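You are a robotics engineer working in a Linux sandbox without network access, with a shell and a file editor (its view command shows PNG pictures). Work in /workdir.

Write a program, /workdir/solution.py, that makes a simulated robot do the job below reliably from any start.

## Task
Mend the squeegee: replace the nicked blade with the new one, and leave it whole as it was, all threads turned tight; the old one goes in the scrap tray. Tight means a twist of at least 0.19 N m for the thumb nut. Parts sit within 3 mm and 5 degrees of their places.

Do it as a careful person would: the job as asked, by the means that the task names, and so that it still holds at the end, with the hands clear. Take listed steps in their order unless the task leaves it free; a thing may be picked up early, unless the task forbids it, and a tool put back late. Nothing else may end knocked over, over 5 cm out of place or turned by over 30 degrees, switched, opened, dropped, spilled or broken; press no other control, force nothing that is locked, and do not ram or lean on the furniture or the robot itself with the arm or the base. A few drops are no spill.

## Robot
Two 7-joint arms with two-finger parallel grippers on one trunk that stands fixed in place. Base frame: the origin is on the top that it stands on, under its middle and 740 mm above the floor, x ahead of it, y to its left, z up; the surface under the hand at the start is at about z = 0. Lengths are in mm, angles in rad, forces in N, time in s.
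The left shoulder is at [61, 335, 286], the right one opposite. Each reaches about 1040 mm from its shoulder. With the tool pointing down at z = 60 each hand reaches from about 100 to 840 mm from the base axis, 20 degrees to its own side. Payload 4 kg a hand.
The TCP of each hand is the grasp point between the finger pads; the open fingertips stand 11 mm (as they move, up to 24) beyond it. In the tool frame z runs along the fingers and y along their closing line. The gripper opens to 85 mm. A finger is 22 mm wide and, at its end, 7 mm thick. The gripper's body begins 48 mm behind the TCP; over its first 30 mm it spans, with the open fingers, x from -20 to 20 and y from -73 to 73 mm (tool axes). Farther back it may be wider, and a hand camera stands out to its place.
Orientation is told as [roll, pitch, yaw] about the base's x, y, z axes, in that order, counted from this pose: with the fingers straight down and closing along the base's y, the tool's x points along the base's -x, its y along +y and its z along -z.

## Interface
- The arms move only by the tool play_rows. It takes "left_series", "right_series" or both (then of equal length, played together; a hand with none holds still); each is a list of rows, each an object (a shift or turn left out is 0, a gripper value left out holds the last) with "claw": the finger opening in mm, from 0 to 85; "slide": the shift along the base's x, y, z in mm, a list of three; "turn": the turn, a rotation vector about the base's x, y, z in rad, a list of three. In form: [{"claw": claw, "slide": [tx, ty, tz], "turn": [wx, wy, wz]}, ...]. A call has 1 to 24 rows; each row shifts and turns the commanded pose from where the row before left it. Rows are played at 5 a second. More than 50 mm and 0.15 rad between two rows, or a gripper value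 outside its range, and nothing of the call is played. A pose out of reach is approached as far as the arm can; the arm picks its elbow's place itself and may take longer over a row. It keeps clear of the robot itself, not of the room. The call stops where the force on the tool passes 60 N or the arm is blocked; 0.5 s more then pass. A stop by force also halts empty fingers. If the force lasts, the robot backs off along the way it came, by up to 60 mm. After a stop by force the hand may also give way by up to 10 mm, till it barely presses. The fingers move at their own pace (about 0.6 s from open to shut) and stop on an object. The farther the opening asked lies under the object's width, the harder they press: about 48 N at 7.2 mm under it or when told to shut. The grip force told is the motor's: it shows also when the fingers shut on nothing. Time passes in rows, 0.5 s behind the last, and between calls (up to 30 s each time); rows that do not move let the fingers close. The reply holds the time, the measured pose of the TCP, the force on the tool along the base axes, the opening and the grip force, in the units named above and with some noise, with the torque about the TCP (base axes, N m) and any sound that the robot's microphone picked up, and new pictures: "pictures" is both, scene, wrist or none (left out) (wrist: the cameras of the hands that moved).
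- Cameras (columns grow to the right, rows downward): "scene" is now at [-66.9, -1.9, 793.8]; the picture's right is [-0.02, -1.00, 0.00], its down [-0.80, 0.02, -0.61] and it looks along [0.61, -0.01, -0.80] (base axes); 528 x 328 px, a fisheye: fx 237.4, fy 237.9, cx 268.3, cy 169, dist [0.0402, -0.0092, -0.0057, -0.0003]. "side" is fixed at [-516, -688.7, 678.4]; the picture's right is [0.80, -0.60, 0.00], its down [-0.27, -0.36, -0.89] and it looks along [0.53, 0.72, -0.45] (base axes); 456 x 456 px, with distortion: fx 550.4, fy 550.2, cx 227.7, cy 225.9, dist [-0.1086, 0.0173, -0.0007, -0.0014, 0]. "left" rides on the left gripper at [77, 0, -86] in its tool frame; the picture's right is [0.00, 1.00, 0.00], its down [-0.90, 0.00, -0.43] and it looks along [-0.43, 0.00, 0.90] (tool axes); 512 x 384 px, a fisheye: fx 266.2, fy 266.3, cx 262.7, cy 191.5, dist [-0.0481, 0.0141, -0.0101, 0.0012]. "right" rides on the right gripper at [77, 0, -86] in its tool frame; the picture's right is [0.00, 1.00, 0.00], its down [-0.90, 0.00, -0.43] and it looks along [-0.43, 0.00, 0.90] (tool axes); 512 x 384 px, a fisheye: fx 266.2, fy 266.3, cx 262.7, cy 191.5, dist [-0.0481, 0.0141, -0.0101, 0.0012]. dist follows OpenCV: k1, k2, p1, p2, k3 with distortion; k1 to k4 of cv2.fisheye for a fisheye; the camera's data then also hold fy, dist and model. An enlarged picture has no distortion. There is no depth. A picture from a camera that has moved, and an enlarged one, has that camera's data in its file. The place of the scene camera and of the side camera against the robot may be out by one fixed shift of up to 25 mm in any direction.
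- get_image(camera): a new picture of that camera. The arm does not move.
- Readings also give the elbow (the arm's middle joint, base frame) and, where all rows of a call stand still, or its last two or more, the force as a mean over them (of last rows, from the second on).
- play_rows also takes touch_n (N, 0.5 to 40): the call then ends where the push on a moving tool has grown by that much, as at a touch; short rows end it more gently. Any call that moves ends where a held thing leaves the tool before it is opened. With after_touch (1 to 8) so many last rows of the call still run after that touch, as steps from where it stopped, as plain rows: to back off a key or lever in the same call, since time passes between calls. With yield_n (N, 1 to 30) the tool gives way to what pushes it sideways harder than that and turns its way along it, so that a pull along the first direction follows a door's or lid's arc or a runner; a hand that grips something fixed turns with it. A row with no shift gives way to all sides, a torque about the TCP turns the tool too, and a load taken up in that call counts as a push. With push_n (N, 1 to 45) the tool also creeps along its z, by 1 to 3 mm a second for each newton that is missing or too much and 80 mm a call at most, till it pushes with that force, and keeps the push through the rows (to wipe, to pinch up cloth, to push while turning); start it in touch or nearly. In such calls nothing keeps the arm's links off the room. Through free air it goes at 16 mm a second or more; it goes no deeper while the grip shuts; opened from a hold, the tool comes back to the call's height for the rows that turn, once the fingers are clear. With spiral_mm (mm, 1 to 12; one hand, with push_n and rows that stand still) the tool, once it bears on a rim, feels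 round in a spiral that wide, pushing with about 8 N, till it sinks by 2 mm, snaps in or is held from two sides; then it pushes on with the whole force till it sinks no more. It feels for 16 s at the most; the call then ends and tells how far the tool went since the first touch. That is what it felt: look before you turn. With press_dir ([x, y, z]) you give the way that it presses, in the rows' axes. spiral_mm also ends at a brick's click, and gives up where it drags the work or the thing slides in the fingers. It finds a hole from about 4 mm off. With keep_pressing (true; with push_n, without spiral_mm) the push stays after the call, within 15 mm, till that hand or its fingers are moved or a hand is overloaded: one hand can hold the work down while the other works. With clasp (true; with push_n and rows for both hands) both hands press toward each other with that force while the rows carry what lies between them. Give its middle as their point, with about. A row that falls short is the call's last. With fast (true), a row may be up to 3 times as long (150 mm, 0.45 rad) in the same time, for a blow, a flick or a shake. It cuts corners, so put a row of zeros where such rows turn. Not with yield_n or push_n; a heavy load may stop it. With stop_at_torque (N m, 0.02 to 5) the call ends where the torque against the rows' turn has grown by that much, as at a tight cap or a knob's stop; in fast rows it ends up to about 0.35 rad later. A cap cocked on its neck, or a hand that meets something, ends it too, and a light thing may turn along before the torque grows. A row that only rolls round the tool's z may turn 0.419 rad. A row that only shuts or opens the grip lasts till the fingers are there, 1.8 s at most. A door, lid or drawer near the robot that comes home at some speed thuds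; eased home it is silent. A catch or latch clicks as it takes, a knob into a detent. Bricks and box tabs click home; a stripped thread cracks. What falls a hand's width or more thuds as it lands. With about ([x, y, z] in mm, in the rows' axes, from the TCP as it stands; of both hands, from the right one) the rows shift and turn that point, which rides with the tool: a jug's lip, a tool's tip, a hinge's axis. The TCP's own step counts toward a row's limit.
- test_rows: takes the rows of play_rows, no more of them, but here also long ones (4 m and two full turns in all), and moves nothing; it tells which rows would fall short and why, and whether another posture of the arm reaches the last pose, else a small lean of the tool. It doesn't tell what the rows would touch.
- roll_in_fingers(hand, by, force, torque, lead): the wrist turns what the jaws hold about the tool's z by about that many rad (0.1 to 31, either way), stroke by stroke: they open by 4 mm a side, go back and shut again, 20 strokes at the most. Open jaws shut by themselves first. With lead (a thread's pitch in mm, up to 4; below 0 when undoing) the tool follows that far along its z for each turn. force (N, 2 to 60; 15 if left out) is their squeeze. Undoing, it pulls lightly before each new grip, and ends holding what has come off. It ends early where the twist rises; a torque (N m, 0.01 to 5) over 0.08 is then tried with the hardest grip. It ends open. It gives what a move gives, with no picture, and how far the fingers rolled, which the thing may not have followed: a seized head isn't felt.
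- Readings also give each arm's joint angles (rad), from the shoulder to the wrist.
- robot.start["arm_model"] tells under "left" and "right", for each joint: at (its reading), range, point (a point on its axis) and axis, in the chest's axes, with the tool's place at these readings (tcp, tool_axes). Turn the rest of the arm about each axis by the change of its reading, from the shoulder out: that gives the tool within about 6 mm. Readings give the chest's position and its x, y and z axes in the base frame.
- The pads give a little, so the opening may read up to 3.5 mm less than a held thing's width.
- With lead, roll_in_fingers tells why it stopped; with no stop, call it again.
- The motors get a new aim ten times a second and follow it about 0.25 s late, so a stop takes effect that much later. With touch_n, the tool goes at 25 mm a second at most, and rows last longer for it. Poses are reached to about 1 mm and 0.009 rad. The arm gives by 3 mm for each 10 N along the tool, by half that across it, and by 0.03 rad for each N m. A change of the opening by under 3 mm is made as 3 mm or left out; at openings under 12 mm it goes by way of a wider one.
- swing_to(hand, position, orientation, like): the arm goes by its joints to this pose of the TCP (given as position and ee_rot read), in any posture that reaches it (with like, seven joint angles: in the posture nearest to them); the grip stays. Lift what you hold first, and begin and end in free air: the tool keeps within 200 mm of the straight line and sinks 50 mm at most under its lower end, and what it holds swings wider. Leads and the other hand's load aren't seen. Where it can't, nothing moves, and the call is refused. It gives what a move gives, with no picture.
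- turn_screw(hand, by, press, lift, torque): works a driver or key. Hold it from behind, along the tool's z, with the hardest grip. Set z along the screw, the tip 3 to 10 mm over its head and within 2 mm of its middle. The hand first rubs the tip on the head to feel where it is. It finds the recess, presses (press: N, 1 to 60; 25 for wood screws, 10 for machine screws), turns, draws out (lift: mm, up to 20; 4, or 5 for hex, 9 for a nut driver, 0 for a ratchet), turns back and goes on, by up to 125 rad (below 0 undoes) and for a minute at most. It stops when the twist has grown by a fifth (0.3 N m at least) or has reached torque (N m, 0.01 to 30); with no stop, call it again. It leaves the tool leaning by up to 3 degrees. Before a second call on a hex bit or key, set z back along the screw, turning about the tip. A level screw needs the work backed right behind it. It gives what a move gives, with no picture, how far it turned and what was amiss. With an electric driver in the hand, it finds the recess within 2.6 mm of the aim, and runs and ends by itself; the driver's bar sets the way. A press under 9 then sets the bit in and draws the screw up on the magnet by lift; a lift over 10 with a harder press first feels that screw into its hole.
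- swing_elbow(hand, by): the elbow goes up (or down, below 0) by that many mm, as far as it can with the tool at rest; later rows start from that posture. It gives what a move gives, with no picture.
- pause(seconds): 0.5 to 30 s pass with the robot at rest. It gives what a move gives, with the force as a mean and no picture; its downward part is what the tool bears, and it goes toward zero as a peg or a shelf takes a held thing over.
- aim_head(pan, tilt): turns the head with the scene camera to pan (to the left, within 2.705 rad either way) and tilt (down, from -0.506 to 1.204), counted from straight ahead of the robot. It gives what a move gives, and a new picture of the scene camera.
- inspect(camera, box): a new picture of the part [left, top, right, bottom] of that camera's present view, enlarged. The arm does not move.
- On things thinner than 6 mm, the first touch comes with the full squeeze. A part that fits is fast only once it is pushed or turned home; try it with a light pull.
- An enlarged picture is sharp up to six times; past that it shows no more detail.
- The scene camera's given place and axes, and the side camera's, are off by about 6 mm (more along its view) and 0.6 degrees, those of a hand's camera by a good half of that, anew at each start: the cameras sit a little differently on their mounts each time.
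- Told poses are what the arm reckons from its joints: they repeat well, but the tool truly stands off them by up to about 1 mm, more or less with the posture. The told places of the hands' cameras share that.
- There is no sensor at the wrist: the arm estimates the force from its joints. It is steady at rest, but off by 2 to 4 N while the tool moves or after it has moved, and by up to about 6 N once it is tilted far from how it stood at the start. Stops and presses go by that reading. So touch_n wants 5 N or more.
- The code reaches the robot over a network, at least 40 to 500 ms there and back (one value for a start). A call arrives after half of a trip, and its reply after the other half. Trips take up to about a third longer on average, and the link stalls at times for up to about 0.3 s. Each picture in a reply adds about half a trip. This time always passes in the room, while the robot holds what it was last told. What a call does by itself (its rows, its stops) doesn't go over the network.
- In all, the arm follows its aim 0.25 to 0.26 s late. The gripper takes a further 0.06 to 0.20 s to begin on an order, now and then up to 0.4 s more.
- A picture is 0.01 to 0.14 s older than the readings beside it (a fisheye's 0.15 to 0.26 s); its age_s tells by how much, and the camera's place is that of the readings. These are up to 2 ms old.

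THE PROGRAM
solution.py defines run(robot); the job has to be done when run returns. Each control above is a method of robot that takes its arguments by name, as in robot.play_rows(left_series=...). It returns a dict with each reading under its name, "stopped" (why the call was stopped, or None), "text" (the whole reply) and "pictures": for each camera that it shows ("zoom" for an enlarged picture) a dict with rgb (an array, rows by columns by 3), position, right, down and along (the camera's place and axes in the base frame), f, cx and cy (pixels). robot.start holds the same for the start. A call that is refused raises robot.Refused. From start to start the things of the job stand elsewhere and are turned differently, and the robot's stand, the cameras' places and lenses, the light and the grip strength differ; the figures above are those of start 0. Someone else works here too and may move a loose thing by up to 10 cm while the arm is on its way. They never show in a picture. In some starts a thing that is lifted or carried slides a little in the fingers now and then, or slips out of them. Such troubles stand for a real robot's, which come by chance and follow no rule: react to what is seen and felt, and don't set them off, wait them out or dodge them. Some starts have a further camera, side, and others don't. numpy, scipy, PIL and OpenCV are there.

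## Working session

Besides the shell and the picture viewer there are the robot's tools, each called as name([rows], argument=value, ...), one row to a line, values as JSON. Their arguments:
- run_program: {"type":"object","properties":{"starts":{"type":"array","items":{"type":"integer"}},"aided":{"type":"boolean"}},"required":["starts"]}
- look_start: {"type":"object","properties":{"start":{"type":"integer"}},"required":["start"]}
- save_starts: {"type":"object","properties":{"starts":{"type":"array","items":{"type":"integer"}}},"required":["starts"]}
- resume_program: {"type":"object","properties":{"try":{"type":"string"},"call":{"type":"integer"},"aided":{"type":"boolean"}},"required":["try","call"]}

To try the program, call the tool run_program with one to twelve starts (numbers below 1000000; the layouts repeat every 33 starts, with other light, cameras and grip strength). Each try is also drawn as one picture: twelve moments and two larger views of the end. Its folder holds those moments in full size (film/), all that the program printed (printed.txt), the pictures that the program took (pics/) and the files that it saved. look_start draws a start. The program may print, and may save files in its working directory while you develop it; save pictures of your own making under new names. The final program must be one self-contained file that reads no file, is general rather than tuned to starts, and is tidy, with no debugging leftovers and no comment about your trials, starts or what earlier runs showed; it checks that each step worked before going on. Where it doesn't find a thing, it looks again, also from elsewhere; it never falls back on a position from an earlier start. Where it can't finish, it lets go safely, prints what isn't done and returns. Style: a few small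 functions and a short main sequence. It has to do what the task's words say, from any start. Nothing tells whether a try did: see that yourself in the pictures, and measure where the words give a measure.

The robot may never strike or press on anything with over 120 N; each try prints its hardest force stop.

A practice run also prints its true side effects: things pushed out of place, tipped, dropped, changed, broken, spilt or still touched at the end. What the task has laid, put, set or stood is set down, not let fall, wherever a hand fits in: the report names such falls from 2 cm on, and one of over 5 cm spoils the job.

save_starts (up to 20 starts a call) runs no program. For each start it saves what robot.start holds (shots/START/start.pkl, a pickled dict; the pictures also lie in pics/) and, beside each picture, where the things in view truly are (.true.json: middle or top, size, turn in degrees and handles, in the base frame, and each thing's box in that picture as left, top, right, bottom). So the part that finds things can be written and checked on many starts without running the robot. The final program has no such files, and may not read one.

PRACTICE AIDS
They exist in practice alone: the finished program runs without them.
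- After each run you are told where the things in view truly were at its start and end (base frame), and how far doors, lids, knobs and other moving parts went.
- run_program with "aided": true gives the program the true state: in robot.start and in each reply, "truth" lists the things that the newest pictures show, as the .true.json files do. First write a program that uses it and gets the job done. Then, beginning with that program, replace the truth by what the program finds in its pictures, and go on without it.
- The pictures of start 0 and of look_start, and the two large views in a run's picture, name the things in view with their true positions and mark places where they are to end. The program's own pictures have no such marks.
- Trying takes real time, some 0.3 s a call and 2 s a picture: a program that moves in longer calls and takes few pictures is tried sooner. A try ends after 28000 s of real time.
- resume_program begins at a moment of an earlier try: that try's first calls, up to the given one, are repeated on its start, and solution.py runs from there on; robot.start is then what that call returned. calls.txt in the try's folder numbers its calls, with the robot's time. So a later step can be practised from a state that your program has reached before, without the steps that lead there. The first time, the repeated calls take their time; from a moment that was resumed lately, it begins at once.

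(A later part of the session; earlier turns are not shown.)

```bash
cd /workdir; cat dev/p1_vision.py
```

```text
"""Mend a screen-printing squeegee: swap its nicked blade for the new one.

Lengths are in mm and angles in rad; a pose is a 4 x 4 matrix in the base frame.
A part's frame lies in its underside, midway between its two holes, with y along
its length and x toward the back of the handle. A hand's frame lies at the TCP,
with z up toward the wrist, y along the closing line and x toward its camera.
"""
from contextlib import suppress
from dataclasses import dataclass, field, replace
from itertools import product

import cv2
import numpy as np
from scipy.interpolate import interp1d
from scipy.optimize import least_squares
from scipy.spatial.transform import Rotation

STUDS = (-62.0, 62.0)       # where the studs stand along the handle
HANDLE_BODY = 39.0          # where the thick part of the handle begins, behind the studs
LEDGE, BAR_SEAT, NUT_SEAT = 12.0, 21.0, 29.0    # undersides of the mounted parts
THREAD = 6.0                # engaged length; the pitch is 1 mm
NUT_HEAD = 10.5             # from the end of a nut's collar to the middle of its knurled head
TRAY_FLOOR = 4.0
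SHOULDER = (61.0, 335.0, 286.0)     # the left one
CARRY = 46.0                # the height of a carried part's underside
TURNING = 57.0              # the height of the TCP while it turns a nut
HIGH = 340.0                # a height of the TCP that clears everything on the table
TIGHT = 0.24                # N m, as the mean of three noisy readings; the job asks for 0.19
LEANS = (0, -0.15, 0.15, -0.3, 0.3, -0.45, 0.42, -0.6)     # of a hand about its closing line
COARSE = (12, 8, 5, 3, 1.5)                                 # how far edges are sought in the rounds of a fit
MIDDLE, CELL = (280.0, 0.0), 4.0                            # of the map of the table
# Colours, as ranges of log(red / green).
GREEN, GREY, BLACK, WOOD, ORANGE = (-3, -0.2), (-0.15, 0.17), (-0.2, 0.2), (0.17, 3), (0.3, 3)
# The freedoms of a fitted pose: x, y, z, roll, pitch, yaw.
FLAT, UPRIGHT, GRIPPED, LOOSE = (1, 1, 0, 0, 0, 1), (1, 1, 1, 0, 0, 0), (1, 1, 1, 1, 0, 1), (1, 1, 1, 1, 1, 1)


class Trouble(Exception):
    """A step did not work out."""


# ---------------------------------------------------------------- geometry

def frame(x=0.0, y=0.0, z=0.0, roll=0.0, pitch=0.0, yaw=0.0):
    pose = np.eye(4)
    pose[:3, :3] = Rotation.from_euler("xyz", [roll, pitch, yaw]).as_matrix()
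    pose[:3, 3] = x, y, z
    return pose


def wrap(angle):
    return (angle + np.pi) % (2 * np.pi) - np.pi


def numbers(pose, near_yaw=0.0):
    """x, y, z, roll, pitch and yaw of a pose, with the yaw unwound toward near_yaw."""
    roll, pitch, yaw = Rotation.from_matrix(pose[:3, :3]).as_euler("xyz")
    return np.array([*pose[:3, 3], roll, pitch, near_yaw + wrap(yaw - near_yaw)])


def apply(pose, points):
    return np.asarray(points, float) @ pose[:3, :3].T + pose[:3, 3]


def relative(origin, pose):
    return np.linalg.inv(origin) @ pose


def level(pose, z):
    """The pose laid flat at height z."""
    return frame(*pose[:2, 3], z, yaw=numbers(pose)[5])


def raised(pose, by):
    return frame(z=by) @ pose


def distance(pose, other):
    return np.linalg.norm(pose[:3, 3] - other[:3, 3])


def first(items):
    return items[0]


def unit(vectors):
    return vectors / (np.linalg.norm(vectors, axis=-1, keepdims=True) + 1e-12)


# ---------------------------------------------------------------- the parts
# An outline samples upright walls: x, y, outward normal, foot z, top z, edge radius.

def wall(start, end, foot, top, radius=0.0):
    along = np.subtract(end, start)
    points = np.linspace(start, end, int(np.hypot(*along) / 6) + 12)[1:-1]
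    return np.array([[*p, *unit(along[::-1] * [1, -1]), foot, top, radius] for p in points])


def box(front, back, half, foot, top):
    corners = [(front, -half), (back, -half), (back, half), (front, half)]
    return np.vstack([wall(corners[i - 1], corners[i], foot, top) for i in range(4)])


def ring(y, radius, foot, top, count=24):
    angles = np.linspace(0, 2 * np.pi, count, endpoint=False)
    return np.array([[radius * c, y + radius * s, c, s, foot, top, 0]
                     for c, s in zip(np.cos(angles), np.sin(angles))])


@dataclass(eq=False)
class Part:
    name: str
    front: float
    back: float
    length: float
    height: float
    colour: tuple
    walls: np.ndarray
    free: tuple
    seat: np.ndarray = None     # its place on the handle
    pose: np.ndarray = None     # where it was last seen or put
    load: list = field(default_factory=list)    # what is mounted on it, from the bottom up

    @property
    def width(self):
        return self.back - self.front

    @property
    def round(self):
        return self.width == self.length

    @property
    def middle(self):
        return frame((self.front + self.back) / 2)

    @property
    def half_turn(self):
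        return frame(self.front + self.back, yaw=np.pi)

    @property
    def steep(self):
        """By how much it leans more steeply than a hand will set right in one go."""
        pitch = np.arctan2(-self.pose[2, 0], self.pose[2, 2])
        return pitch - np.clip(pitch, -0.45, 0.45 if pitch < 2 else 1.27)

    @property
    def righted(self):
        """The pose of a box round it which leans that much less; this box is what a hand carries."""
        depth = self.width * abs(np.sin(self.steep)) + self.height * abs(np.cos(self.steep))
        tilt = frame(z=self.height / 2, pitch=-self.steep) @ frame(z=-depth / 2)
        return self.pose @ self.middle @ tilt @ np.linalg.inv(self.middle)

    @property
    def face(self):
        """The uppermost plate of its load, or the part itself."""
        return [self, *(part for part in self.load if not part.round)][-1]

    @property
    def outline(self):
        outline = self.walls
        for part in self.load:
            x, y, z = part.seat[:3, 3]
            uncovered = ~part.covers(outline[:, :2] - (x, y), 1)
            outline = np.vstack([outline[uncovered], part.walls + (x, y, 0, 0, z, z, 0)])
        return outline

    def corners(self, pose):
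        """The corners of its underside at a pose."""
        return apply(pose, [*product((self.front, self.back), (-self.length / 2, self.length / 2), [0])])

    def aloft(self, pose):
        """The pose raised to the carrying height, or a little if it is there already."""
        return raised(pose, max(CARRY - self.corners(pose)[:, 2].min(), 3))

    def covers(self, points, margin):
        """Which points, given in the part's frame, lie over or under it."""
        x, y = points[..., 0], points[..., 1]
        return (x > self.front - margin) & (x < self.back + margin) & (abs(y) < self.length / 2 + margin)

    def holds(self, points):
        """Which such points lie in it or under it."""
        return self.covers(points, 0) & (points[..., 2] < self.height - 4)


def plate(name, front, height, colour, seat):
    foot = height if colour == GREY else 0     # bright metal mirrors its ground: only its top edges show
    walls = [box(front, 15, 110, foot, height), *(ring(y, 3.7, height, height) for y in STUDS)]
    return Part(name, front, 15, 220, height, colour, np.vstack(walls), LOOSE, frame(z=seat))


def thumb_nut(name, stud):
    return Part(name, -13, 13, 26, 15, BLACK, ring(0, 12.7, 5.9, 15.1, 97), UPRIGHT, frame(0, stud, NUT_SEAT))


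def wooden_handle():
    walls = [wall((70.5, -104), (70.5, 104), 16.8, 16.8, 15.5), wall((-19.2, 110), (-19.2, -110), 1, 11),
             wall((42, -110.4), (72, -110.4), 2, 29), wall((72, 110.4), (42, 110.4), 2, 29),
             wall((-19, -110.4), (15, -110.4), 1, 11), wall((15, 110.4), (-19, 110.4), 1, 11),
             *(ring(y, 2.6, LEDGE, 36.5) for y in STUDS)]
    return Part("handle", -19, 85, 220, 15, WOOD, np.vstack(walls), FLAT)


def scrap_tray():
    return Part("scrap tray", -55, 55, 264, 30, GREY, box(-54.5, 54.5, 132, 30, 30), FLAT)


# ---------------------------------------------------------------- seeing

class View:
    """A picture with its camera, and with the hand that carries the camera, if any."""

    def __init__(self, picture, mount=np.eye(4), hand=None, gap=0.0):
        self.picture, self.mount, self.hand, self.gap = picture, mount, hand, gap
        self.screens = []       # parts that hide what is under them
        self.fisheye = picture.get("model") == "fisheye"
        self.blur = 0.7 if self.fisheye else 1.5
        self.image = np.log(cv2.GaussianBlur(np.float32(picture["rgb"]), (0, 0), self.blur) + 20)

    @property
    def eye(self):
        told = np.column_stack([self.picture[name] for name in ("right", "down", "along", "position")])
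        return np.vstack([told, (0, 0, 0, 1)]) @ self.mount

    def project(self, points, remount=np.eye(4)):
        camera = self.picture
        x, y, z = np.moveaxis(apply(np.linalg.inv(self.eye @ remount), points), -1, 0)
        scale = 1 / np.maximum(z, 1)
        if self.fisheye:
            off_axis = np.hypot(x, y) + 1e-9
            angle = np.arctan2(off_axis, z).clip(max=1.5)
            scale = angle * np.polyval([*camera["dist"][::-1], 1], angle ** 2) / off_axis
        return np.stack([camera["cx"] + camera["f"] * x * scale,
                         camera["cy"] + camera.get("fy", camera["f"]) * y * scale], -1)

    def shows(self, points):
        """Which points lie in the picture and are not hidden by the gripper."""
        pixels = self.project(points)
        shown = ((pixels > 2) & (pixels < np.array(self.image.shape[1::-1]) - 3)).all(-1)
        shown &= unit(points - self.eye[:3, 3]) @ self.eye[:3, 2] > 0.5
        for screen in self.screens:
            eye, spots = (apply(np.linalg.inv(screen.pose), each) for each in (self.eye[:3, 3], points))
            for z in (0, screen.height):
                crossings = eye + (spots - eye) * (z - eye[2]) / (spots - eye)[..., 2:]
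                shown &= ~screen.covers(crossings, 1.5) | (spots[..., 2] > z + 2)
        if self.hand is None:
            return shown
        eye = relative(self.hand, self.eye)[:3, 3]
        rays = apply(np.linalg.inv(self.hand), points) - eye
        for face in (12, -12):
            share = (face - eye[0]) / np.minimum(rays[..., 0], -1e-6)
            y, z = abs(eye[1] + share * rays[..., 1]), eye[2] + share * rays[..., 2]
            finger = (y > self.gap / 2 - 1) & (z > -25) & ((y < self.gap / 2 + 14) | (z > 5))
            shown &= ~((share < 1) & (finger | (z > 44)))
        return shown

    def sample(self, pixels):
        return cv2.remap(self.image, np.float32(pixels), None, cv2.INTER_LINEAR,
                         borderMode=cv2.BORDER_REPLICATE)

    def from_above(self, centre, half, z, cell):
        """The plane at height z as a map (axis 0 is x): its points, colours and what of it is shown."""
        steps = np.arange(-(half // cell), half // cell + 1) * cell
        points = np.stack(np.meshgrid(centre[0] + steps, centre[1] + steps, z, indexing="ij"), -1)[:, :, 0]
        in_reach = (points[..., 0] > 50) & (points[..., 0] < 620)
        return points, self.sample(self.project(points)), self.shows(points) & in_reach


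def silhouette(outline, eye):
    """Where the walls end as seen from eye: the points, and the ways along and outward at each."""
    facing = ((eye[:2] - outline[:, :2]) * outline[:, 2:4]).sum(1) > outline[:, 6]
    points = np.c_[outline[:, :2], np.where(facing == (eye[2] > outline[:, 4]), outline[:, 4], outline[:, 5])]
    along = outline[:, [3, 2, 2]] * (-1, 1, 0)
    outward = unit(np.cross(along, eye - points))
    return points + outward * outline[:, 6:], along, outward


def find_edges(view, outline, pose, reach):
    """Seek a clear edge within reach of each point of the outline that the view shows.

    Gives the points that have one, the normals of the planes through those edges and the eye
    (in the camera's frame), and how many points are shown.
    """
    points, along, outward = silhouette(outline, relative(pose, view.eye)[:3, 3])
    shown = view.shows(apply(pose, points))
    offsets = np.arange(-reach, reach + 0.01, 0.05)
    pixels = view.project(apply(pose, points[:, None] + outward[:, None] * offsets[:, None]))
    profiles = cv2.GaussianBlur(np.exp(view.sample(pixels)), (9, 1), 2)
    slopes = np.gradient(profiles, axis=1) / profiles.mean((1, 2), keepdims=True)
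    contrast = np.linalg.norm(slopes - 0.5 * slopes.mean(-1, keepdims=True), axis=-1)
    contrast *= view.blur / (np.linalg.norm(np.gradient(pixels, axis=1), axis=-1) + 1e-6)
    peaks = (contrast >= cv2.dilate(contrast, np.ones((1, 3)))) & (contrast > 0.012)
    best = (contrast * peaks * np.exp(-(offsets / reach) ** 2)).argmax(1)
    to_camera = relative(view.eye, pose)
    rays = apply(to_camera, points + outward * offsets[best, None])
    normals = unit(np.cross(along @ to_camera[:3, :3].T, rays))
    found = shown & peaks.any(1)
    return points[found], normals[found], shown.sum()


def misfits(view, edges, pose, remount=np.eye(4)):
    points, normals, _ = edges
    return (apply(relative(view.eye @ remount, pose), points) * normals).sum(1)


def agreement(view, outline, pose):
    """The share of the outline that lies on edges of the picture."""
    edges = find_edges(view, outline, pose, 2)
    tolerance = max(0.5, 0.7 * distance(view.eye, pose) / view.picture["f"])
    return (abs(misfits(view, edges, pose)) < tolerance).sum() / max(edges[2], len(outline) / 4)


def fit(views, outline, pose, free=FLAT, reaches=(6, 3, 1.5), calibrate=False):
    """Fit an outline to the views: its pose and its agreement. With calibrate, correct their mounts too."""
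    scale = np.tile([1, 1, 1, 0.01, 0.01, 0.01], 2) * np.r_[free, [calibrate] * 6]

    def residuals(change, soft):
        shift, remount = (frame(*half) for half in (change * scale).reshape(2, 6))
        gaps = np.concatenate([misfits(*pair, pose @ shift, remount) for pair in pairs])
        return np.r_[change / 20, soft * np.sign(gaps) * np.sqrt(np.log1p((gaps / soft) ** 2))]

    for reach in reaches:
        pairs = [(view, find_edges(view, outline, pose, reach)) for view in views]
        change = least_squares(residuals, np.zeros(12), args=(reach / 5,), xtol=1e-3).x * scale
        pose = pose @ frame(*change[:6])
        for view in views:
            view.mount = view.mount @ frame(*change[6:])
    return pose, np.mean([agreement(view, outline, pose) for view in views])


def fit_oblong(views, part, guess, calibrate):
    """Fit a part that may lie either way round: its agreement, its pose and the mount of the camera."""
    fits = []
    for free in {tuple(np.minimum(part.free, GRIPPED)), part.free}:
        for way in (guess, guess @ part.face.half_turn):
            pose, agreed = fit(views, part.outline, way, free, COARSE, calibrate)
            plain = 0.02 * pose[:3, 0] @ part.pose[:3, 0] * (not calibrate) - 0.12 * (free == LOOSE)
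            possible = pose[2, 2] > 0.55 and part.corners(pose)[:, 2].min() > -9
            fits.append(((agreed + plain) * possible, pose, views[0].mount))
    return max(fits, key=first)


def lying(pose, pitch, yaw):
    """A nut's pose, given this pitch and yaw about the middle of its head."""
    return frame(*apply(pose, (0, 0, NUT_HEAD)), pitch=pitch, yaw=yaw) @ frame(z=-NUT_HEAD)


def collar_score(view, pose):
    """How much of a black collar the view shows where a nut at this pose has it; middling if it is hidden."""
    if unit(relative(pose, view.eye)[:3, 3])[2] > 0.4:
        return 0.37
    circles = [ring(0, 5.5, z, z)[:, [0, 1, 4]] for z in (1, NUT_HEAD)]
    collar, head = view.sample(view.project(apply(pose, circles))).mean((1, 2))
    return agreement(view, ring(0, 7, 0, 0, 48), pose) - max(0, collar - head - 0.4)


def fit_nut(views, nut, guess):
    """The same for a nut. It may have fallen over, but it takes more than two views to tell a tilt."""
    def fit_from(start, reaches, pitch=0.0, yaw=numbers(guess)[5]):
        pose, agreed = fit(views, nut.outline, lying(start, pitch, yaw), LOOSE if pitch else UPRIGHT, reaches)
        return agreed - 0.12 * (pitch > 0), pose, views[0].mount

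    best, tilts = fit_from(guess, COARSE), [(), *product((0.8, 1.5), np.arange(7) * 0.9)]
    for reaches in (COARSE, COARSE[2:], (3, 3, 1.5)):
        if best[0] < 0.89 and len(views) > 2:
            best = max(best, *(fit_from(best[1], reaches, *tilt) for tilt in tilts), key=first)
    return best


def way_up(views, pose, heading):
    """A nut's pose with its collar where the views show it, tilted about its y; upside down it gets the heading."""
    flipped = pose @ frame(z=2 * NUT_HEAD, pitch=np.pi)
    on_stud = pose[2, 2] > 0.98 and pose[2, 3] > NUT_SEAT - 2
    if not on_stud and sum(collar_score(view, flipped) - collar_score(view, pose) for view in views) > 0:
        pose = flipped
    x, y, z = pose[:3, 2]
    if abs(z) < 0.98:
        return lying(pose, np.arccos(z), np.arctan2(y, x))
    return lying(pose, 0, numbers(pose)[5]) if z > 0 else lying(pose, 3.14, heading)


def confirm(view, part, free=FLAT):
    """Refine the pose of a part that should be about where it is thought to be."""
    pose, agreed = fit([view], part.outline, part.pose, np.minimum(part.free, free))
    if agreed < (0.35 if part.round else 0.5):      # a black nut may merge with its shadow
        raise Trouble(f"the {part.name} is not where it should be")
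    part.pose = pose


def tint(image, colour):
    redness = image[..., 0] - image[..., 1]
    return (redness > colour[0]) & (redness < colour[1])


def oblong_scores(view, part, centre, half, z, cell):
    """For each yaw, a map turned by it of how well an oblong part fits there, by its edges and its colour."""
    _, image, shown = view.from_above(centre, half, z + part.height, cell)
    shown = cv2.erode(np.uint8(shown), np.ones((3, 3)))
    slopes = np.stack(np.gradient(image, axis=(0, 1)), -1) * shown[..., None, None]
    tinted = np.float32(tint(image, part.colour) * shown)
    wide, long, mid = round(part.width / 2 / cell), round(part.length / 2 / cell), len(image) // 2
    for yaw in np.radians(np.arange(-90, 90, 2.0)):
        axes = frame(yaw=yaw)[:2, :2]
        across, along = np.moveaxis(np.linalg.norm(slopes @ np.float32(axes), axis=2), -1, 0)
        turn = cv2.getRotationMatrix2D((mid, mid), -np.degrees(yaw), 1)
        layers = cv2.warpAffine(cv2.merge([across - along, along - across, tinted]), turn, tinted.shape)
        edges = layers[..., :2].clip(0)
        edges = cv2.dilate(edges / (edges + 0.06), np.ones((2, 2)))
        sides, ends = cv2.blur(edges[..., 0], (2 * long, 1)), cv2.blur(edges[..., 1], (1, 2 * wide))
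        score = np.roll(sides, wide, 0) * np.roll(sides, -wide, 0)
        score *= (np.roll(ends, long, 1) + np.roll(ends, -long, 1)) / 2
        yield yaw, np.cbrt(score) * cv2.blur(layers[..., 2], (2 * long - 1, 2 * wide - 1))


def disc_scores(view, part, centre, half, z, cell):
    """The same for a black round part, for which one yaw is enough."""
    points, image, shown = view.from_above(centre, half, z + 0.7 * part.height, cell)
    light = cv2.GaussianBlur(image.max(-1), (0, 0), 0.8) * shown

    def around(radius):
        steps = np.round(ring(0, radius / cell, 0, 0, 12)[:, :2]).astype(int)
        return np.sort([np.roll(light, step, (0, 1)) for step in steps], axis=0)

    darker = around(part.width / 2 + 7)[2] - around(part.width / 2 - 4)[-2]
    score = np.tanh(2 * darker) * cv2.erode(np.uint8(shown & tint(image, part.colour)), np.ones((5, 5)))
    yield 0.0, score * (1 - np.linalg.norm(points[..., :2] - centre, axis=-1) / 700)


def spot(views, part, centre, half, cell=2.5):
    """The likeliest places of a part around centre, the best first: scores and poses, either way round.

    All views have to agree, which rules out what is well above the table, such as a printed picture.
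    """
    face, scores, found = part.face, disc_scores if part.round else oblong_scores, []
    rise = face.seat[2, 3] if part.load else 0
    lies = [(z, face) for z in ((0,) if part.free == FLAT else (0, 13, 28))]
    if part.free == LOOSE and part.width < 40:      # a narrow plate may lean steeply on something
        lies.append((13, replace(part, back=part.back - part.width / 3)))
    for z, shape in lies:
        peaks = []
        for (yaw, score), *others in zip(*(scores(view, shape, centre, half, z + rise, cell) for view in views)):
            score = np.min([score, *(cv2.dilate(other, np.ones((5, 5))) for _, other in others)], axis=0)
            offset = (np.array(np.unravel_index(score.argmax(), score.shape)) - len(score) // 2) * cell
            peaks.append((score.max(), frame(*centre, z, yaw=yaw) @ frame(*offset) @ np.linalg.inv(face.middle)))
        found.append(max(peaks, key=first))
    return sorted(found, key=first, reverse=True)


def clutter(image):
    """Where a map of the table shows anything but its bare top."""
    slope = np.linalg.norm(np.gradient(image.mean(-1), axis=(0, 1)), axis=0)
    quarter = len(image) * 3 // 8
    unlike = image - np.median(image[quarter:-quarter, quarter:-quarter], axis=(0, 1))
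    marked = (slope > 0.035) | (np.ptp(unlike, axis=-1) > 0.15)
    patches = cv2.connectedComponents(np.uint8(marked))[1]
    return marked & (np.bincount(patches.ravel())[patches] > 8)
```

```bash
cd /workdir; cat dev/p2_hand.py
```

```text
# ---------------------------------------------------------------- the hands

def fingertip(gap):
    """How far the fingertips stand beyond the TCP at this opening."""
    return np.sqrt(57.15 ** 2 - (gap / 2 - 6.2) ** 2) - 33.15


class Hand:
    """One arm with its gripper and its camera."""

    def __init__(self, robot, side):
        self.robot, self.side, self.reply = robot, side, robot.start
        self.sign = 1 if side == "left" else -1
        self.shoulder = np.multiply(SHOULDER, (1, self.sign, 1))
        self.rest = frame(340, 740 * self.sign, HIGH, yaw=self.sign)
        self.aim = self.pose            # the commanded pose, which is steadier than the measured one
        self.mount = None               # the correction of the camera's place, once it is measured
        self.held = self.grip = None    # the part in the fingers, and the hand's pose on it

    def read(self, name):
        return self.reply[f"{self.side}_{name}"]

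    @property
    def pose(self):
        return frame(*self.read("position"), *self.read("ee_rot")) @ frame(yaw=np.pi)

    def wrist(self, pose):
        """From the shoulder to the wrist."""
        return apply(pose, (0, 0, 310)) - self.shoulder

    def bearing(self, pose):
        """The yaw at which the last joint is in the middle of its range."""
        return np.arctan2(*self.wrist(pose)[1::-1])

    def yaw(self, pose):
        return numbers(pose, self.bearing(pose))[5]

    def into_reach(self, pose, margin=0):
        """The pose shifted level so that the wrist is neither too near the shoulder nor too far."""
        *outward, height = self.wrist(pose)
        near, far = np.sqrt((np.array([250 + margin, 722 - margin]) ** 2 - height ** 2).clip(190 ** 2))
        radius = np.hypot(*outward)
        return frame(*np.multiply(outward, radius.clip(near, far) / radius - 1)) @ pose

    def strain(self, pose):
        """How awkward a pose is; somewhere between 1 and 2 it gets out of reach."""
        twist, lean = self.yaw(pose) - self.bearing(pose), numbers(pose)[4]
        from_other_arm = np.hypot(*pose[:2, 3] - self.shoulder[:2] * (1, -1))
        ahead = apply(pose, (0, 0, 310))[0] - max(pose[0, 3], 420)      # tall things stand at the back
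        return (distance(self.into_reach(pose, 45), pose) / 40 + max(0, 135 - from_other_arm) / 3 + (twist / 3) ** 6
                + max(0, ahead) / 50 + 30 * abs(lean - np.clip(lean, -0.87, 0.7)))

    def rows(self, start, pose, step, turn):
        """Rows from start to pose, straight as far as the reach allows, and the numbers of their end."""
        stations = np.linspace(start, numbers(pose, self.bearing(pose)), 30)
        for station in stations[1:-1]:
            station[:3] = self.into_reach(frame(*station))[:3, 3]
        attitudes = Rotation.from_euler("xyz", stations[:, 3:])
        turns = (attitudes[1:] * attitudes[:-1].inv()).magnitude()
        shifts = np.linalg.norm(np.diff(stations[:, :3], axis=0), axis=1)
        progress = np.r_[0, np.cumsum(np.maximum(shifts / step, turns / turn) + 1e-6)]
        marks = np.linspace(0, progress[-1], int(progress[-1]) + 2)
        poses = [frame(*station) for station in interp1d(progress, stations, axis=0)(marks)]
        return [{"slide": list(b[:3, 3] - a[:3, 3]),
                 "turn": list(Rotation.from_matrix(b[:3, :3] @ a[:3, :3].T).as_rotvec())}
                for a, b in zip(poses, poses[1:])], stations[-1]

    @property
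    def place(self):
        """The numbers of the aim, with the yaw unwound as the last joint is."""
        return numbers(self.aim, self.bearing(self.aim) - self.sign * self.read("joint angles")[6])

    def track(self, rows):
        """Move the aim along with the rows; where the hand has not followed, the aim is at the hand."""
        for row in rows:
            self.aim[:3, 3] += row.get("slide", 0)
            self.aim[:3, :3] = Rotation.from_rotvec(row.get("turn", (0, 0, 0))).as_matrix() @ self.aim[:3, :3]
        lag = numbers(self.pose, self.place[5]) - self.place
        self.aim = frame(*self.place + lag * np.where(abs(lag) > np.repeat([2, 0.02], 3), 1, 0.25))

    def play(self, rows, **options):
        """Play any number of rows; tells why they were stopped, if they were."""
        for some in (rows[i:i + 24] for i in range(0, len(rows), 24)):
            self.reply = self.robot.play_rows(**{f"{self.side}_series": some}, **options)
            self.track(some)
            if self.held and not -3.5 < self.read("finger_gap") - self.held.width < 1.8:
                part, self.held = self.held, None
                part.pose = level(self.pose @ np.linalg.inv(self.grip), 0)
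                raise Trouble(f"the {part.name} is not in the fingers")
            if self.reply["stopped"]:
                return self.reply["stopped"]

    def go(self, pose, step=45, claw=None, within=6):
        """Move through free air."""
        rows, _ = self.rows(self.place, pose, step, 0.14)
        if claw is not None:
            rows[0]["claw"] = claw
        stopped = self.play(rows)
        if stopped or distance(self.pose, pose) > within:
            raise Trouble(f"the {self.side} hand did not get there: {stopped or 'out of reach'}")

    def feel(self, pose):
        """Move slowly until a touch; tells how far above the pose that was."""
        self.play(self.rows(self.place, pose, 2.2, 0.05)[0], touch_n=7)
        return self.pose[2, 3] - pose[2, 3]

    def reaches(self, *poses):
        """Whether the arm can pass through these poses without meeting the robot itself."""
        rows, place = [], self.place
        for pose in poses:
            leg, place = self.rows(place, pose, 110, 0.8)
            rows += leg
        try:
            return "every row is in reach" in self.robot.test_rows(**{f"{self.side}_series": rows})["text"]
        except self.robot.Refused:
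            return False

    def look(self):
        """A picture at rest. A held part is measured in it, since it may have slid."""
        self.reply = self.robot.pause(seconds=0.5)
        picture = self.robot.get_image(camera=self.side)["pictures"][self.side]
        view = View(picture, np.eye(4) if self.mount is None else self.mount, self.pose, self.read("finger_gap"))
        if part := self.held:
            part.pose = gripped = self.pose @ np.linalg.inv(self.grip)
            confirm(view, part, FLAT if part.round else GRIPPED)
            if part.round and distance(part.pose, gripped) > 2:     # one picture does not tell which way
                raise Trouble(f"the {part.name} has slid in the fingers")
            self.grip, view.screens = relative(part.pose, self.pose), [part]
        return view

    def look_down(self, pose, height, yaw=0.0, aside=0.0):
        """Open the fingers and take a picture from above the pose, or from as near as the arm gets."""
        above = frame(*pose[:2, 3], height)
        stance = self.into_reach(above @ frame(yaw=self.bearing(above) + yaw) @ frame(-15, aside), 15)
        self.cross(above)
        self.go(stance, claw=85, within=np.inf)
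        return self.look()

    def rise(self, to=110):
        """Go straight up, slowly while the fingers may still be round something."""
        if self.pose[2, 3] < 68:
            self.go(raised(self.aim, 16), 4, within=np.inf)
        if self.pose[2, 3] < to - 25:
            self.go(raised(self.aim, to - self.aim[2, 3]), 20, within=np.inf)

    def cross(self, pose):
        """Head for a far pose in a high arc round the shoulder, wide enough for the elbow to keep its posture."""
        here, there = level(self.aim, HIGH), level(pose, HIGH)
        bearings = np.linspace(self.bearing(here), self.bearing(there), 5)
        if np.ptp(bearings) > 0.7 and distance(here, there) > 250:
            self.rise(HIGH)
            for bearing in bearings[1:-1]:
                self.go(frame(*self.shoulder[:2], HIGH, yaw=bearing) @ frame(380), within=np.inf)

    def grasp(self, part, grip):
        """Check from close above that the part still lies there, and shut the fingers on it."""
        self.cross(part.pose)
        self.go(raised(part.righted @ grip, 55), claw=part.width + 10)
        confirm(self.look(), part)
        self.go(raised(part.righted @ grip, 20), 15)
        if self.feel(part.righted @ grip) > part.height / 2:
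            raise Trouble(f"something is in the fingers' way at the {part.name}")
        self.held, self.grip = part, relative(part.righted, self.pose)
        self.play([{"claw": part.width - 15}, {}])

    def lower(self, goal):
        """Bring the held part down on the goal; tells how far above it the part has landed."""
        self.go(self.held.aloft(goal) @ self.grip, 15)
        return self.feel(raised(goal @ self.grip, -5)) - 5

    def lift(self):
        self.go(self.held.aloft(self.aim @ np.linalg.inv(self.grip)) @ self.grip, 4)

    def release(self):
        part, self.held = self.held, None
        part.pose = self.pose @ np.linalg.inv(self.grip)
        self.play([{"claw": part.width + 10}])
        self.rise()

    def let_go(self):
        """Open the fingers while taking back any push, so that they do not spring down."""
        self.play([{"claw": min(85, self.read("finger_gap") + 11), "slide": [0, 0, 4]}, {}, {}])

    def park(self):
        """Go to rest at the side, and bring the elbow back to its plain posture."""
        self.rise(HIGH)
        self.cross(self.rest)
        self.go(self.rest, within=np.inf)
        if abs(self.read("joint angles")[2]) > 1:
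            told = numbers(self.rest @ frame(yaw=np.pi)).tolist()
            with suppress(self.robot.Refused):
                self.reply = self.robot.swing_to(hand=self.side, position=told[:3], orientation=told[3:],
                                                 like=[-self.sign, 0.3, 0, 1.4, 0, 1.4, 0])
                self.aim = self.pose
```

```bash
cd /workdir; cat dev/p3_job.py; cat dev/x2.py
```

```text
# ---------------------------------------------------------------- the work

class Bench:
    """The hands and the things on the table. One hand works while the other rests."""

    def __init__(self, robot):
        self.robot = robot
        self.hands = [Hand(robot, "left"), Hand(robot, "right")]
        self.hand = self.hands[0]
        self.handle, self.tray = wooden_handle(), scrap_tray()
        self.old_blade = plate("nicked blade", -41, 9, ORANGE, LEDGE)
        self.new_blade = plate("new blade", -41, 9, GREEN, LEDGE)
        self.bar = plate("clamp bar", -15, 8, GREY, BAR_SEAT)
        self.nuts = [thumb_nut("first nut", STUDS[0]), thumb_nut("second nut", STUDS[1])]
        self.handle.load = [self.old_blade, self.bar, *self.nuts]
        self.parts = [self.new_blade, *self.handle.load]
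        self.table = self.clutter = self.obstacles = None
        self.setbacks = 0       # in the present step

    def use(self, hand):
        if hand is not self.hand:
            self.hand.park()
            self.hand = hand
        return hand

    def effort(self, hand, *poses):
        """How awkward the poses are for a hand. The one at work is preferred, unless it keeps failing."""
        preferred = self.hand if self.setbacks < 2 else self.hands[self.setbacks % 2]
        return max(hand.strain(pose) for pose in poses) + 0.15 * (hand is not preferred)

    def hand_for(self, pose):
        low = frame(*pose[:2, 3], TURNING)
        return min(self.hands, key=lambda hand: self.effort(hand, low @ frame(yaw=hand.bearing(low))))

    # ------------------------------------------------------------ finding

    def overview(self):
        self.hand.park()
        return View(self.robot.aim_head(pan=0, tilt=1.15)["pictures"]["scene"])

    def look_for(self, part, *stance):
        view = self.hand.look_down(*stance)
        view.screens = [other for other in self.parts if other is not part and other not in part.load]
        return view

    def lookouts(self, part):
        """Where to look for a part: at its last place, where the head sees it, then all over the table."""
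        yield part.pose
        yield spot([self.overview()], part, MIDDLE, 720, CELL)[0][1]
        grid = [frame(x, y) for x in (180, 360) for y in (-480, -240, 0, 240, 480)]
        yield from sorted(grid, key=lambda place: distance(place, part.pose))

    def sightings(self, part, hand):
        """Measure the part as if it had not moved, then wherever something like it is spotted."""
        if self.table is not None:
            self.use(self.hand_for(part.pose))
            yield self.measure(part, part.pose)
        for place in self.lookouts(part):
            x, y = place[:2, 3]
            self.use(hand or self.hand_for(place))
            views = [self.look_for(part, frame(np.clip(x, 200, 400) + step, y + step), HIGH) for step in (60, -60)]
            for score, pose in spot(views, part, (x, y), part.length / 2 + 140):
                yield self.measure(part, pose) if score > self.doubt(part, pose) else (0,)

    def doubt(self, part, pose):
        """The score that makes a place worth a close look: low where the part was, high among tall things."""
        if self.table is not None and np.hypot(*(pose - part.pose)[:2, 3]) < 60:
            return 0.15
        return np.interp(pose[0, 3], (330, 400), (0.25, 0.47)) - 0.1 * (self.setbacks > 2)

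    def measure(self, part, guess):
        """Fit the part to close views, which also calibrate a new camera: agreement, pose and mount."""
        def look(stances):
            return [self.look_for(part, guess @ part.face.middle, 90 + part.length / 4, *each) for each in stances]

        calibrate, around = self.hand.mount is None, [(-2.2, -50), (-0.8, 0), (0.8, 0), (2.2, 50)]
        views = look(around if calibrate else around[1:3])
        if not part.round:
            return fit_oblong(views, part, guess, calibrate)
        if self.setbacks or fit_nut(views, part, guess)[0] < 0.89:
            views += look([around[3], around[0]])
        agreed, pose, mount = fit_nut(views, part, guess)
        inward = np.copysign(np.pi / 2, -pose[1, 3]) + np.sin(2.4 * self.setbacks)
        return agreed, way_up(views, pose, inward), mount

    def locate(self, part, hand=None):
        """Find the part's pose. The longer the search, the less the best sighting has to agree."""
        best = (0,)
        for count, sighting in enumerate(self.sightings(part, hand)):
            best = max(best, sighting, key=first)
            if best[0] > max(0.77 - 0.05 * count, 0.55) and (count or self.setbacks < 2):
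                _, pose, mount = best
                part.pose = pose if pose[2, 2] < np.cos(0.02) else level(pose, pose[2, 3])
                for each in part.load:
                    each.pose = part.pose @ each.seat
                if self.hand.mount is None:
                    self.hand.mount = mount
                return
        raise Trouble(f"the {part.name} is nowhere to be seen")

    def find(self, part):
        """Locate a part; tells whether it sits on the studs."""
        if part in self.handle.load:
            self.locate(self.handle)
            self.handle.load.remove(part)
        self.locate(part)
        if 3 <= np.hypot(*relative(self.handle.pose @ part.seat, part.pose)[:2, 3]) < 25:
            self.locate(self.handle)    # it may have shifted along with the part
        x, y, z = relative(self.handle.pose @ part.seat, part.pose)[:3, 3]
        if np.hypot(x, y) < 3 and z < (THREAD + 1.6 if part.round else 4):
            self.handle.load.append(part)
        return part in self.handle.load

    def survey(self):
        """Find the things, calibrate the hands' cameras and map the bare table."""
        for hand in self.hands:
            hand.park()
        head, things = self.overview(), (self.handle, self.tray, self.new_blade)
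        for part in things:
            part.pose = spot([head], part, MIDDLE, 720, CELL)[0][1]
        glimpses = np.array([(part.pose @ part.face.middle)[:3, 3] for part in things])
        for hand in self.hands:
            self.locate(self.handle, hand)
        self.locate(self.tray)
        self.locate(self.new_blade)
        errors = glimpses - [(part.pose @ part.face.middle)[:3, 3] for part in things]
        points, image, _ = head.from_above(MIDDLE, 640, 0, CELL)
        self.table = points - np.median(errors, axis=0).clip(-35, 35) * (1, 1, 0)
        self.clutter = clutter(image) | (np.linalg.norm(abs(self.table[..., :2]) - SHOULDER[:2], axis=-1) < 110)
        self.obstacles = self.clutter & ~np.any([self.under(part, 50) for part in things], axis=0)
        return True

    def under(self, part, margin):
        return part.covers(apply(np.linalg.inv(part.pose), self.table), margin)

    def clearance(self, marked, points):
        """How far the points are from what is marked in a map of the table."""
        cells = np.round((points - self.table[0, 0]) / CELL).astype(int).clip(0, len(marked) - 1)
        return cv2.distanceTransform(np.uint8(~marked), cv2.DIST_L2, 5)[cells[..., 0], cells[..., 1]] * CELL

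    def free_places(self, part):
        """Poses on the bare table with room for the part and a clear way there, the handiest first."""
        others = [other for other in (self.tray, *self.parts) if other is not part and other not in self.handle.load]
        taken = self.clutter | self.under(self.handle, 27) | np.any([self.under(other, 5) for other in others], 0)
        x, y, _ = (middles := self.table[::4, ::4].reshape(-1, 3)).T
        in_front = apply(self.handle.pose @ part.seat, (-90, 0, 0))
        remote = np.linalg.norm(middles - in_front, axis=-1) + abs(y) / 2 + 10 * abs(x - x.clip(140, 440))
        spine, places = np.outer(np.linspace(-0.5, 0.5, 9), (0, part.length - part.width, 0)), []
        for turn in (0,) if part.round and not part.steep else np.linspace(-1.5, 1.5, 11):
            heading = frame(yaw=numbers(part.righted)[5] + turn)
            ways = np.linspace(apply(part.pose @ part.middle, spine), middles[:, None] + apply(heading, spine), 16)
            room = self.clearance(taken, ways[-1]).min(-1) - part.width / 2
            berth = self.clearance(self.obstacles, ways).min(-1) - part.width / 2
            cost = remote + 50 * abs(turn) + 15 * (40 - room).clip(0) + 10 * (25 - berth).clip(0).sum(0)
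            places += [(cost[i], frame(*middles[i]) @ heading) for i in cost.argsort()[:40] if room[i] > 15]
        places.sort(key=first)
        good = [pose for cost, pose in places if cost < places[0][0] + 300 * (1 + self.setbacks)]
        return [pose @ np.linalg.inv(part.middle) for pose in good[::len(good) // 50 + 1]]

    # ------------------------------------------------------------ carrying

    def hindrances(self, part, pose):
        """How many other things the fingertips would come down on, if a hand at this pose opened round the part."""
        tips = [(x, side * (part.width / 2 + y), -fingertip(part.width))
                for x, y, side in product((-13, 0, 13), (4, 13), (-1, 1))]
        body = replace(self.handle, front=HANDLE_BODY, height=35)
        others = [other for other in (self.handle, body, self.tray, *self.parts) if other is not part]
        return sum(other.holds(apply(relative(other.pose, pose), tips)).any() for other in others)

    def grips(self, part):
        """The hand's poses on the part, each with how odd it is. Setbacks shift them, in case of an obstacle."""
        for shift, yaw, lean in product((0, -35, 35, -75, 75, -98, 98), (-np.pi / 2, np.pi / 2), LEANS):
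            place = frame(yaw=np.pi / 2 if part.steep else shift / 63) if part.round else part.middle @ frame(y=shift)
            grip = place @ frame(z=1.5 + 11 * abs(np.sin(lean)), pitch=lean, yaw=yaw) @ frame(z=fingertip(part.width))
            oddness = abs(lean) + abs(shift - 60 * np.sin(2.4 * self.setbacks)) / 70
            yield oddness + 2.5 * self.hindrances(part, part.righted @ grip), grip

    def plans(self, part, goals):
        """The ways to carry the part to one of the goals, each with its cost: hand, grip and goal."""
        for hand in self.hands:
            for oddness, grip in self.grips(part):
                pick = part.righted @ grip
                for rank, goal in enumerate(goals if hand.strain(pick) < 2 else ()):
                    effort, turn = self.effort(hand, pick, goal @ grip), hand.yaw(goal @ grip) - hand.yaw(pick)
                    if effort < 2:
                        yield effort + oddness + rank / 50 + turn ** 2 / 8, hand, grip, goal

    def take(self, part, goals):
        """Pick the part up with a grip that serves one of the goals too; gives that goal, or None."""
        plans = sorted(self.plans(part, goals), key=first)
        while plans:
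            _, hand, grip, goal = plans[0]
            way = [part.aloft(part.righted), part.righted, part.aloft(part.righted), part.aloft(goal), goal]
            if self.use(hand).reaches(*(pose @ grip for pose in way)):
                hand.grasp(part, grip)
                self.lift_off(part)
                return goal
            plans = [plan for plan in plans if plan[2] is not grip or distance(plan[3], goal) > 100]

    def lift_off(self, part):
        """Lift the grasped part; where the handle comes up with a nut, put both back."""
        hand, handle = self.hand, self.handle
        start, screwed = hand.aim.copy(), part.round and part in handle.load
        handle.load = [other for other in handle.load if other is not part]
        hand.lift()
        if screwed and fit([hand.look()], handle.outline, handle.pose, GRIPPED)[0][2, 3] > 5:
            hand.feel(start)
            hand.release()
            handle.load.append(part)
            raise Trouble(f"the {part.name} has not come off")

    def land(self, goal, tolerance=4):
        """Lower the held part on the goal. Till it lands at that height, measure it and try round about."""
        hand = self.hand
        for x, y in ((0, 0), (0, 0), (1.3, 0), (0, 1.3), (-1.3, 0), (0, -1.3)):
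            if abs(hand.lower(goal @ frame(x, y))) < tolerance:
                return
            hand.lift()
            hand.look()
        raise Trouble(f"the {hand.held.name} does not go down to its place")

    def land_on_stud(self, nut, seat):
        """A nut that misses its stud lands only 2.3 mm too high, so its height is first gauged on the bar."""
        hand, gauged = self.hand, self.hand.grip
        offset = hand.lower(self.handle.pose @ frame(0, seat[1, 3] / 2, NUT_SEAT))
        hand.lift()
        self.land(raised(self.handle.pose @ seat, offset - 0.3), tolerance=1.1)
        hand.look()
        if distance(hand.grip, gauged) > 1.1:
            raise Trouble(f"the {nut.name} has slid in the fingers")

    def set_aside(self, part):
        goal = self.take(part, self.free_places(part))
        if goal is None:
            raise Trouble(f"the {part.name} is out of reach")
        self.land(goal)
        self.hand.release()

    def bring(self, part, host, seats):
        """Put the part on one of its seats on the host; where no one grip serves, only put it handier."""
        goal = None if part.steep else self.take(part, [host.pose @ seat for seat in seats])
        if goal is None:
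            return self.set_aside(part)
        seat, hand = relative(host.pose, goal), self.hand
        if host is self.handle:
            hand.go(hand.into_reach(level(host.pose, CARRY) @ frame(-40) @ hand.grip, 10), 15, within=np.inf)
            confirm(hand.look(), host)
        if part.round:
            self.land_on_stud(part, seat)
        else:
            self.land(host.pose @ seat)
        hand.release()

    # ------------------------------------------------------------ screwing

    def swing_room(self, nut):
        """The widest swing of the hand round a nut that keeps clear of the robot: its middle and its width."""
        over = frame(*nut.pose[:2, 3], TURNING)
        for width, shift in product((4.4, 3.2, 2.0, 1.0), (0, -0.4, 0.4, -1, 1, -1.6, 1.6)):
            middle = over @ frame(yaw=self.hand.bearing(over) + shift)
            swing = [middle @ frame(yaw=yaw) for yaw in np.linspace(-0.5, 0.5, 12) * (width + 0.4)]
            if abs(shift) + width / 2 < 2.7 and self.hand.reaches(*swing):
                return middle, width
        raise Trouble(f"there is no room to turn the {nut.name}")

    def straddle(self, nut, stance):
        """Bring the fingers down round a nut on its stud, and feel that it is there."""
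        hand = self.hand
        hand.go(raised(stance, 22), claw=36)
        if hand.feel(stance) > 3 or hand.play([{"claw": 20}]) or not 22 < hand.read("finger_gap") < 29:
            raise Trouble(f"the fingers do not get hold of the {nut.name}")

    def run_nut(self, nut, turns):
        """Turn a nut stroke by stroke, pressing down so that the squeegee does not turn along."""
        hand, (middle, width) = self.hand, self.swing_room(nut)
        strokes = int(abs(turns) * 2 * np.pi / width) + 1
        sweep = turns * 2 * np.pi / strokes
        stance = middle @ frame(yaw=-sweep / 2)
        rows = [{"claw": 10}, *[{"turn": [0, 0, sweep / 11]}] * 11,
                {"claw": 36}, *[{"turn": [0, 0, -sweep / 11]}] * 11]
        self.straddle(nut, stance)
        for _ in range(strokes):
            if hand.play(rows, push_n=11, stop_at_torque=0.9) or hand.read("finger_gap") < 30:
                raise Trouble(f"the hand was stopped while turning the {nut.name}")
            if distance(hand.pose, stance) > 1.5:
                hand.go(stance)
        hand.rise()

    def twist_tight(self, nut):
        """Give the nut short turns with the hardest grip till it resists; tells the torque that they took."""
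        hand, (middle, _), torques = self.hand, self.swing_room(nut), [0, 0, 0]
        self.straddle(nut, middle)
        while len(torques) < 40 and np.mean(torques[-3:]) < TIGHT:
            hand.play([{"claw": 10}, {}, *[{"turn": [0, 0, -0.21]}] * 2], push_n=11)
            loaded = hand.read("wrist_torque")[2]
            hand.let_go()
            torques.append(loaded - hand.read("wrist_torque")[2])
            hand.go(middle @ frame(yaw=len(torques) % 5 * 0.16))    # a new hold on the knurl each time
        hand.rise()
        return np.mean(torques[-3:])

    # ------------------------------------------------------------ the steps
    # Each looks how things stand, does what comes next, and tells whether its aim is reached.

    def take_off(self, part):
        if self.find(part) and part.round:
            engaged = NUT_SEAT + THREAD - part.pose[2, 3]
            self.run_nut(part, np.clip(engaged + 1, 0, THREAD) + 0.7)
            self.locate(part)
            if part.pose[2, 3] < NUT_SEAT + THREAD - 1.2:
                raise Trouble(f"the {part.name} is still on its thread")
        self.set_aside(part)
        return True

    def scrap(self, part):
        self.find(part)
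        self.locate(self.tray)
        corners = part.corners(relative(self.tray.pose, part.pose))
        if self.tray.covers(corners, 3).all() and corners[:, 2].max() < TRAY_FLOOR + 8:
            return True
        seat = raised(np.linalg.inv(part.middle), TRAY_FLOOR)
        self.bring(part, self.tray, [seat, seat @ part.half_turn])
        return False

    def mount(self, part):
        if self.find(part):
            return True
        self.locate(self.handle)
        self.bring(part, self.handle, [raised(part.seat, THREAD * part.round)])
        return False

    def tighten(self, nut):
        if not self.mount(nut):
            return False
        free_turns = min(nut.pose[2, 3] - NUT_SEAT - 1, THREAD - 0.4)
        if free_turns > 0.3:
            self.run_nut(nut, -free_turns)
        torque = self.twist_tight(nut)
        print(f"The {nut.name} resists with {torque:.2f} N m.")
        return torque >= TIGHT and self.find(nut) and nut.pose[2, 3] < NUT_SEAT + 1.5

    def recover(self):
        """Empty the hand without dropping anything, and take it out of the way."""
        hand, troubles = self.hand, (Trouble, self.robot.Refused)
        with suppress(*troubles):
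            if hand.held:
                hand.lift()
                hand.held.pose = hand.pose @ np.linalg.inv(hand.grip)
                places = [place for place in self.free_places(hand.held) if hand.strain(place @ hand.grip) < 1]
                hand.lower([*places, level(hand.held.pose, 0)][0])
        with suppress(*troubles):
            if hand.held:
                hand.feel(level(hand.pose @ np.linalg.inv(hand.grip), -2) @ hand.grip)
                hand.release()
            hand.let_go()
            hand.park()

    def achieve(self, step, *parts):
        self.setbacks = 0
        for _ in range(10):
            try:
                if step(*parts):
                    return True
            except (Trouble, self.robot.Refused) as trouble:
                print(f"Setback: {trouble}.")
                self.setbacks += 1
                self.recover()
        return False


def run(robot):
    """Take the squeegee apart, scrap its blade and put it together again with the new one."""
    bench = Bench(robot)
    steps = [(bench.survey,),
             *((bench.take_off, part) for part in (*bench.nuts, bench.bar)),
             (bench.scrap, bench.old_blade),
             *((bench.mount, part) for part in (bench.new_blade, bench.bar)),
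             *((bench.tighten, nut) for nut in bench.nuts)]
    while steps and bench.achieve(*steps[0]):
        steps.pop(0)
    bench.recover()
    for step, *parts in steps:
        print("Not done:", step.__name__.replace("_", " "), *(part.name for part in parts))
def experiment(robot):
    global INJECT
    INJECT=0
    b=Bench(robot); rng=np.random.default_rng(); g0=Hand.grasp; st={'arm':0}
    def g(self,part,grip):
        g0(self,part,grip)
        if st['arm']:
            st['arm']=0
            if part in b.handle.load: _S['drop']=rng.uniform(25,110)
            else: _S['drop']=46+np.linalg.norm((part.pose-b.handle.pose@frame(-40))[:2,3])+40-rng.uniform(5,90)
    Hand.grasp=g
    if not (b.achieve(b.survey) and all(b.achieve(b.take_off,n) for n in b.nuts)): return
    for i in range(8):
        st['arm']=1
        ok=b.achieve(b.mount if i%2 else b.take_off,b.bar)
        log('ROUND',i,ok,b.setbacks)
        if not ok: break
    b.recover()
```

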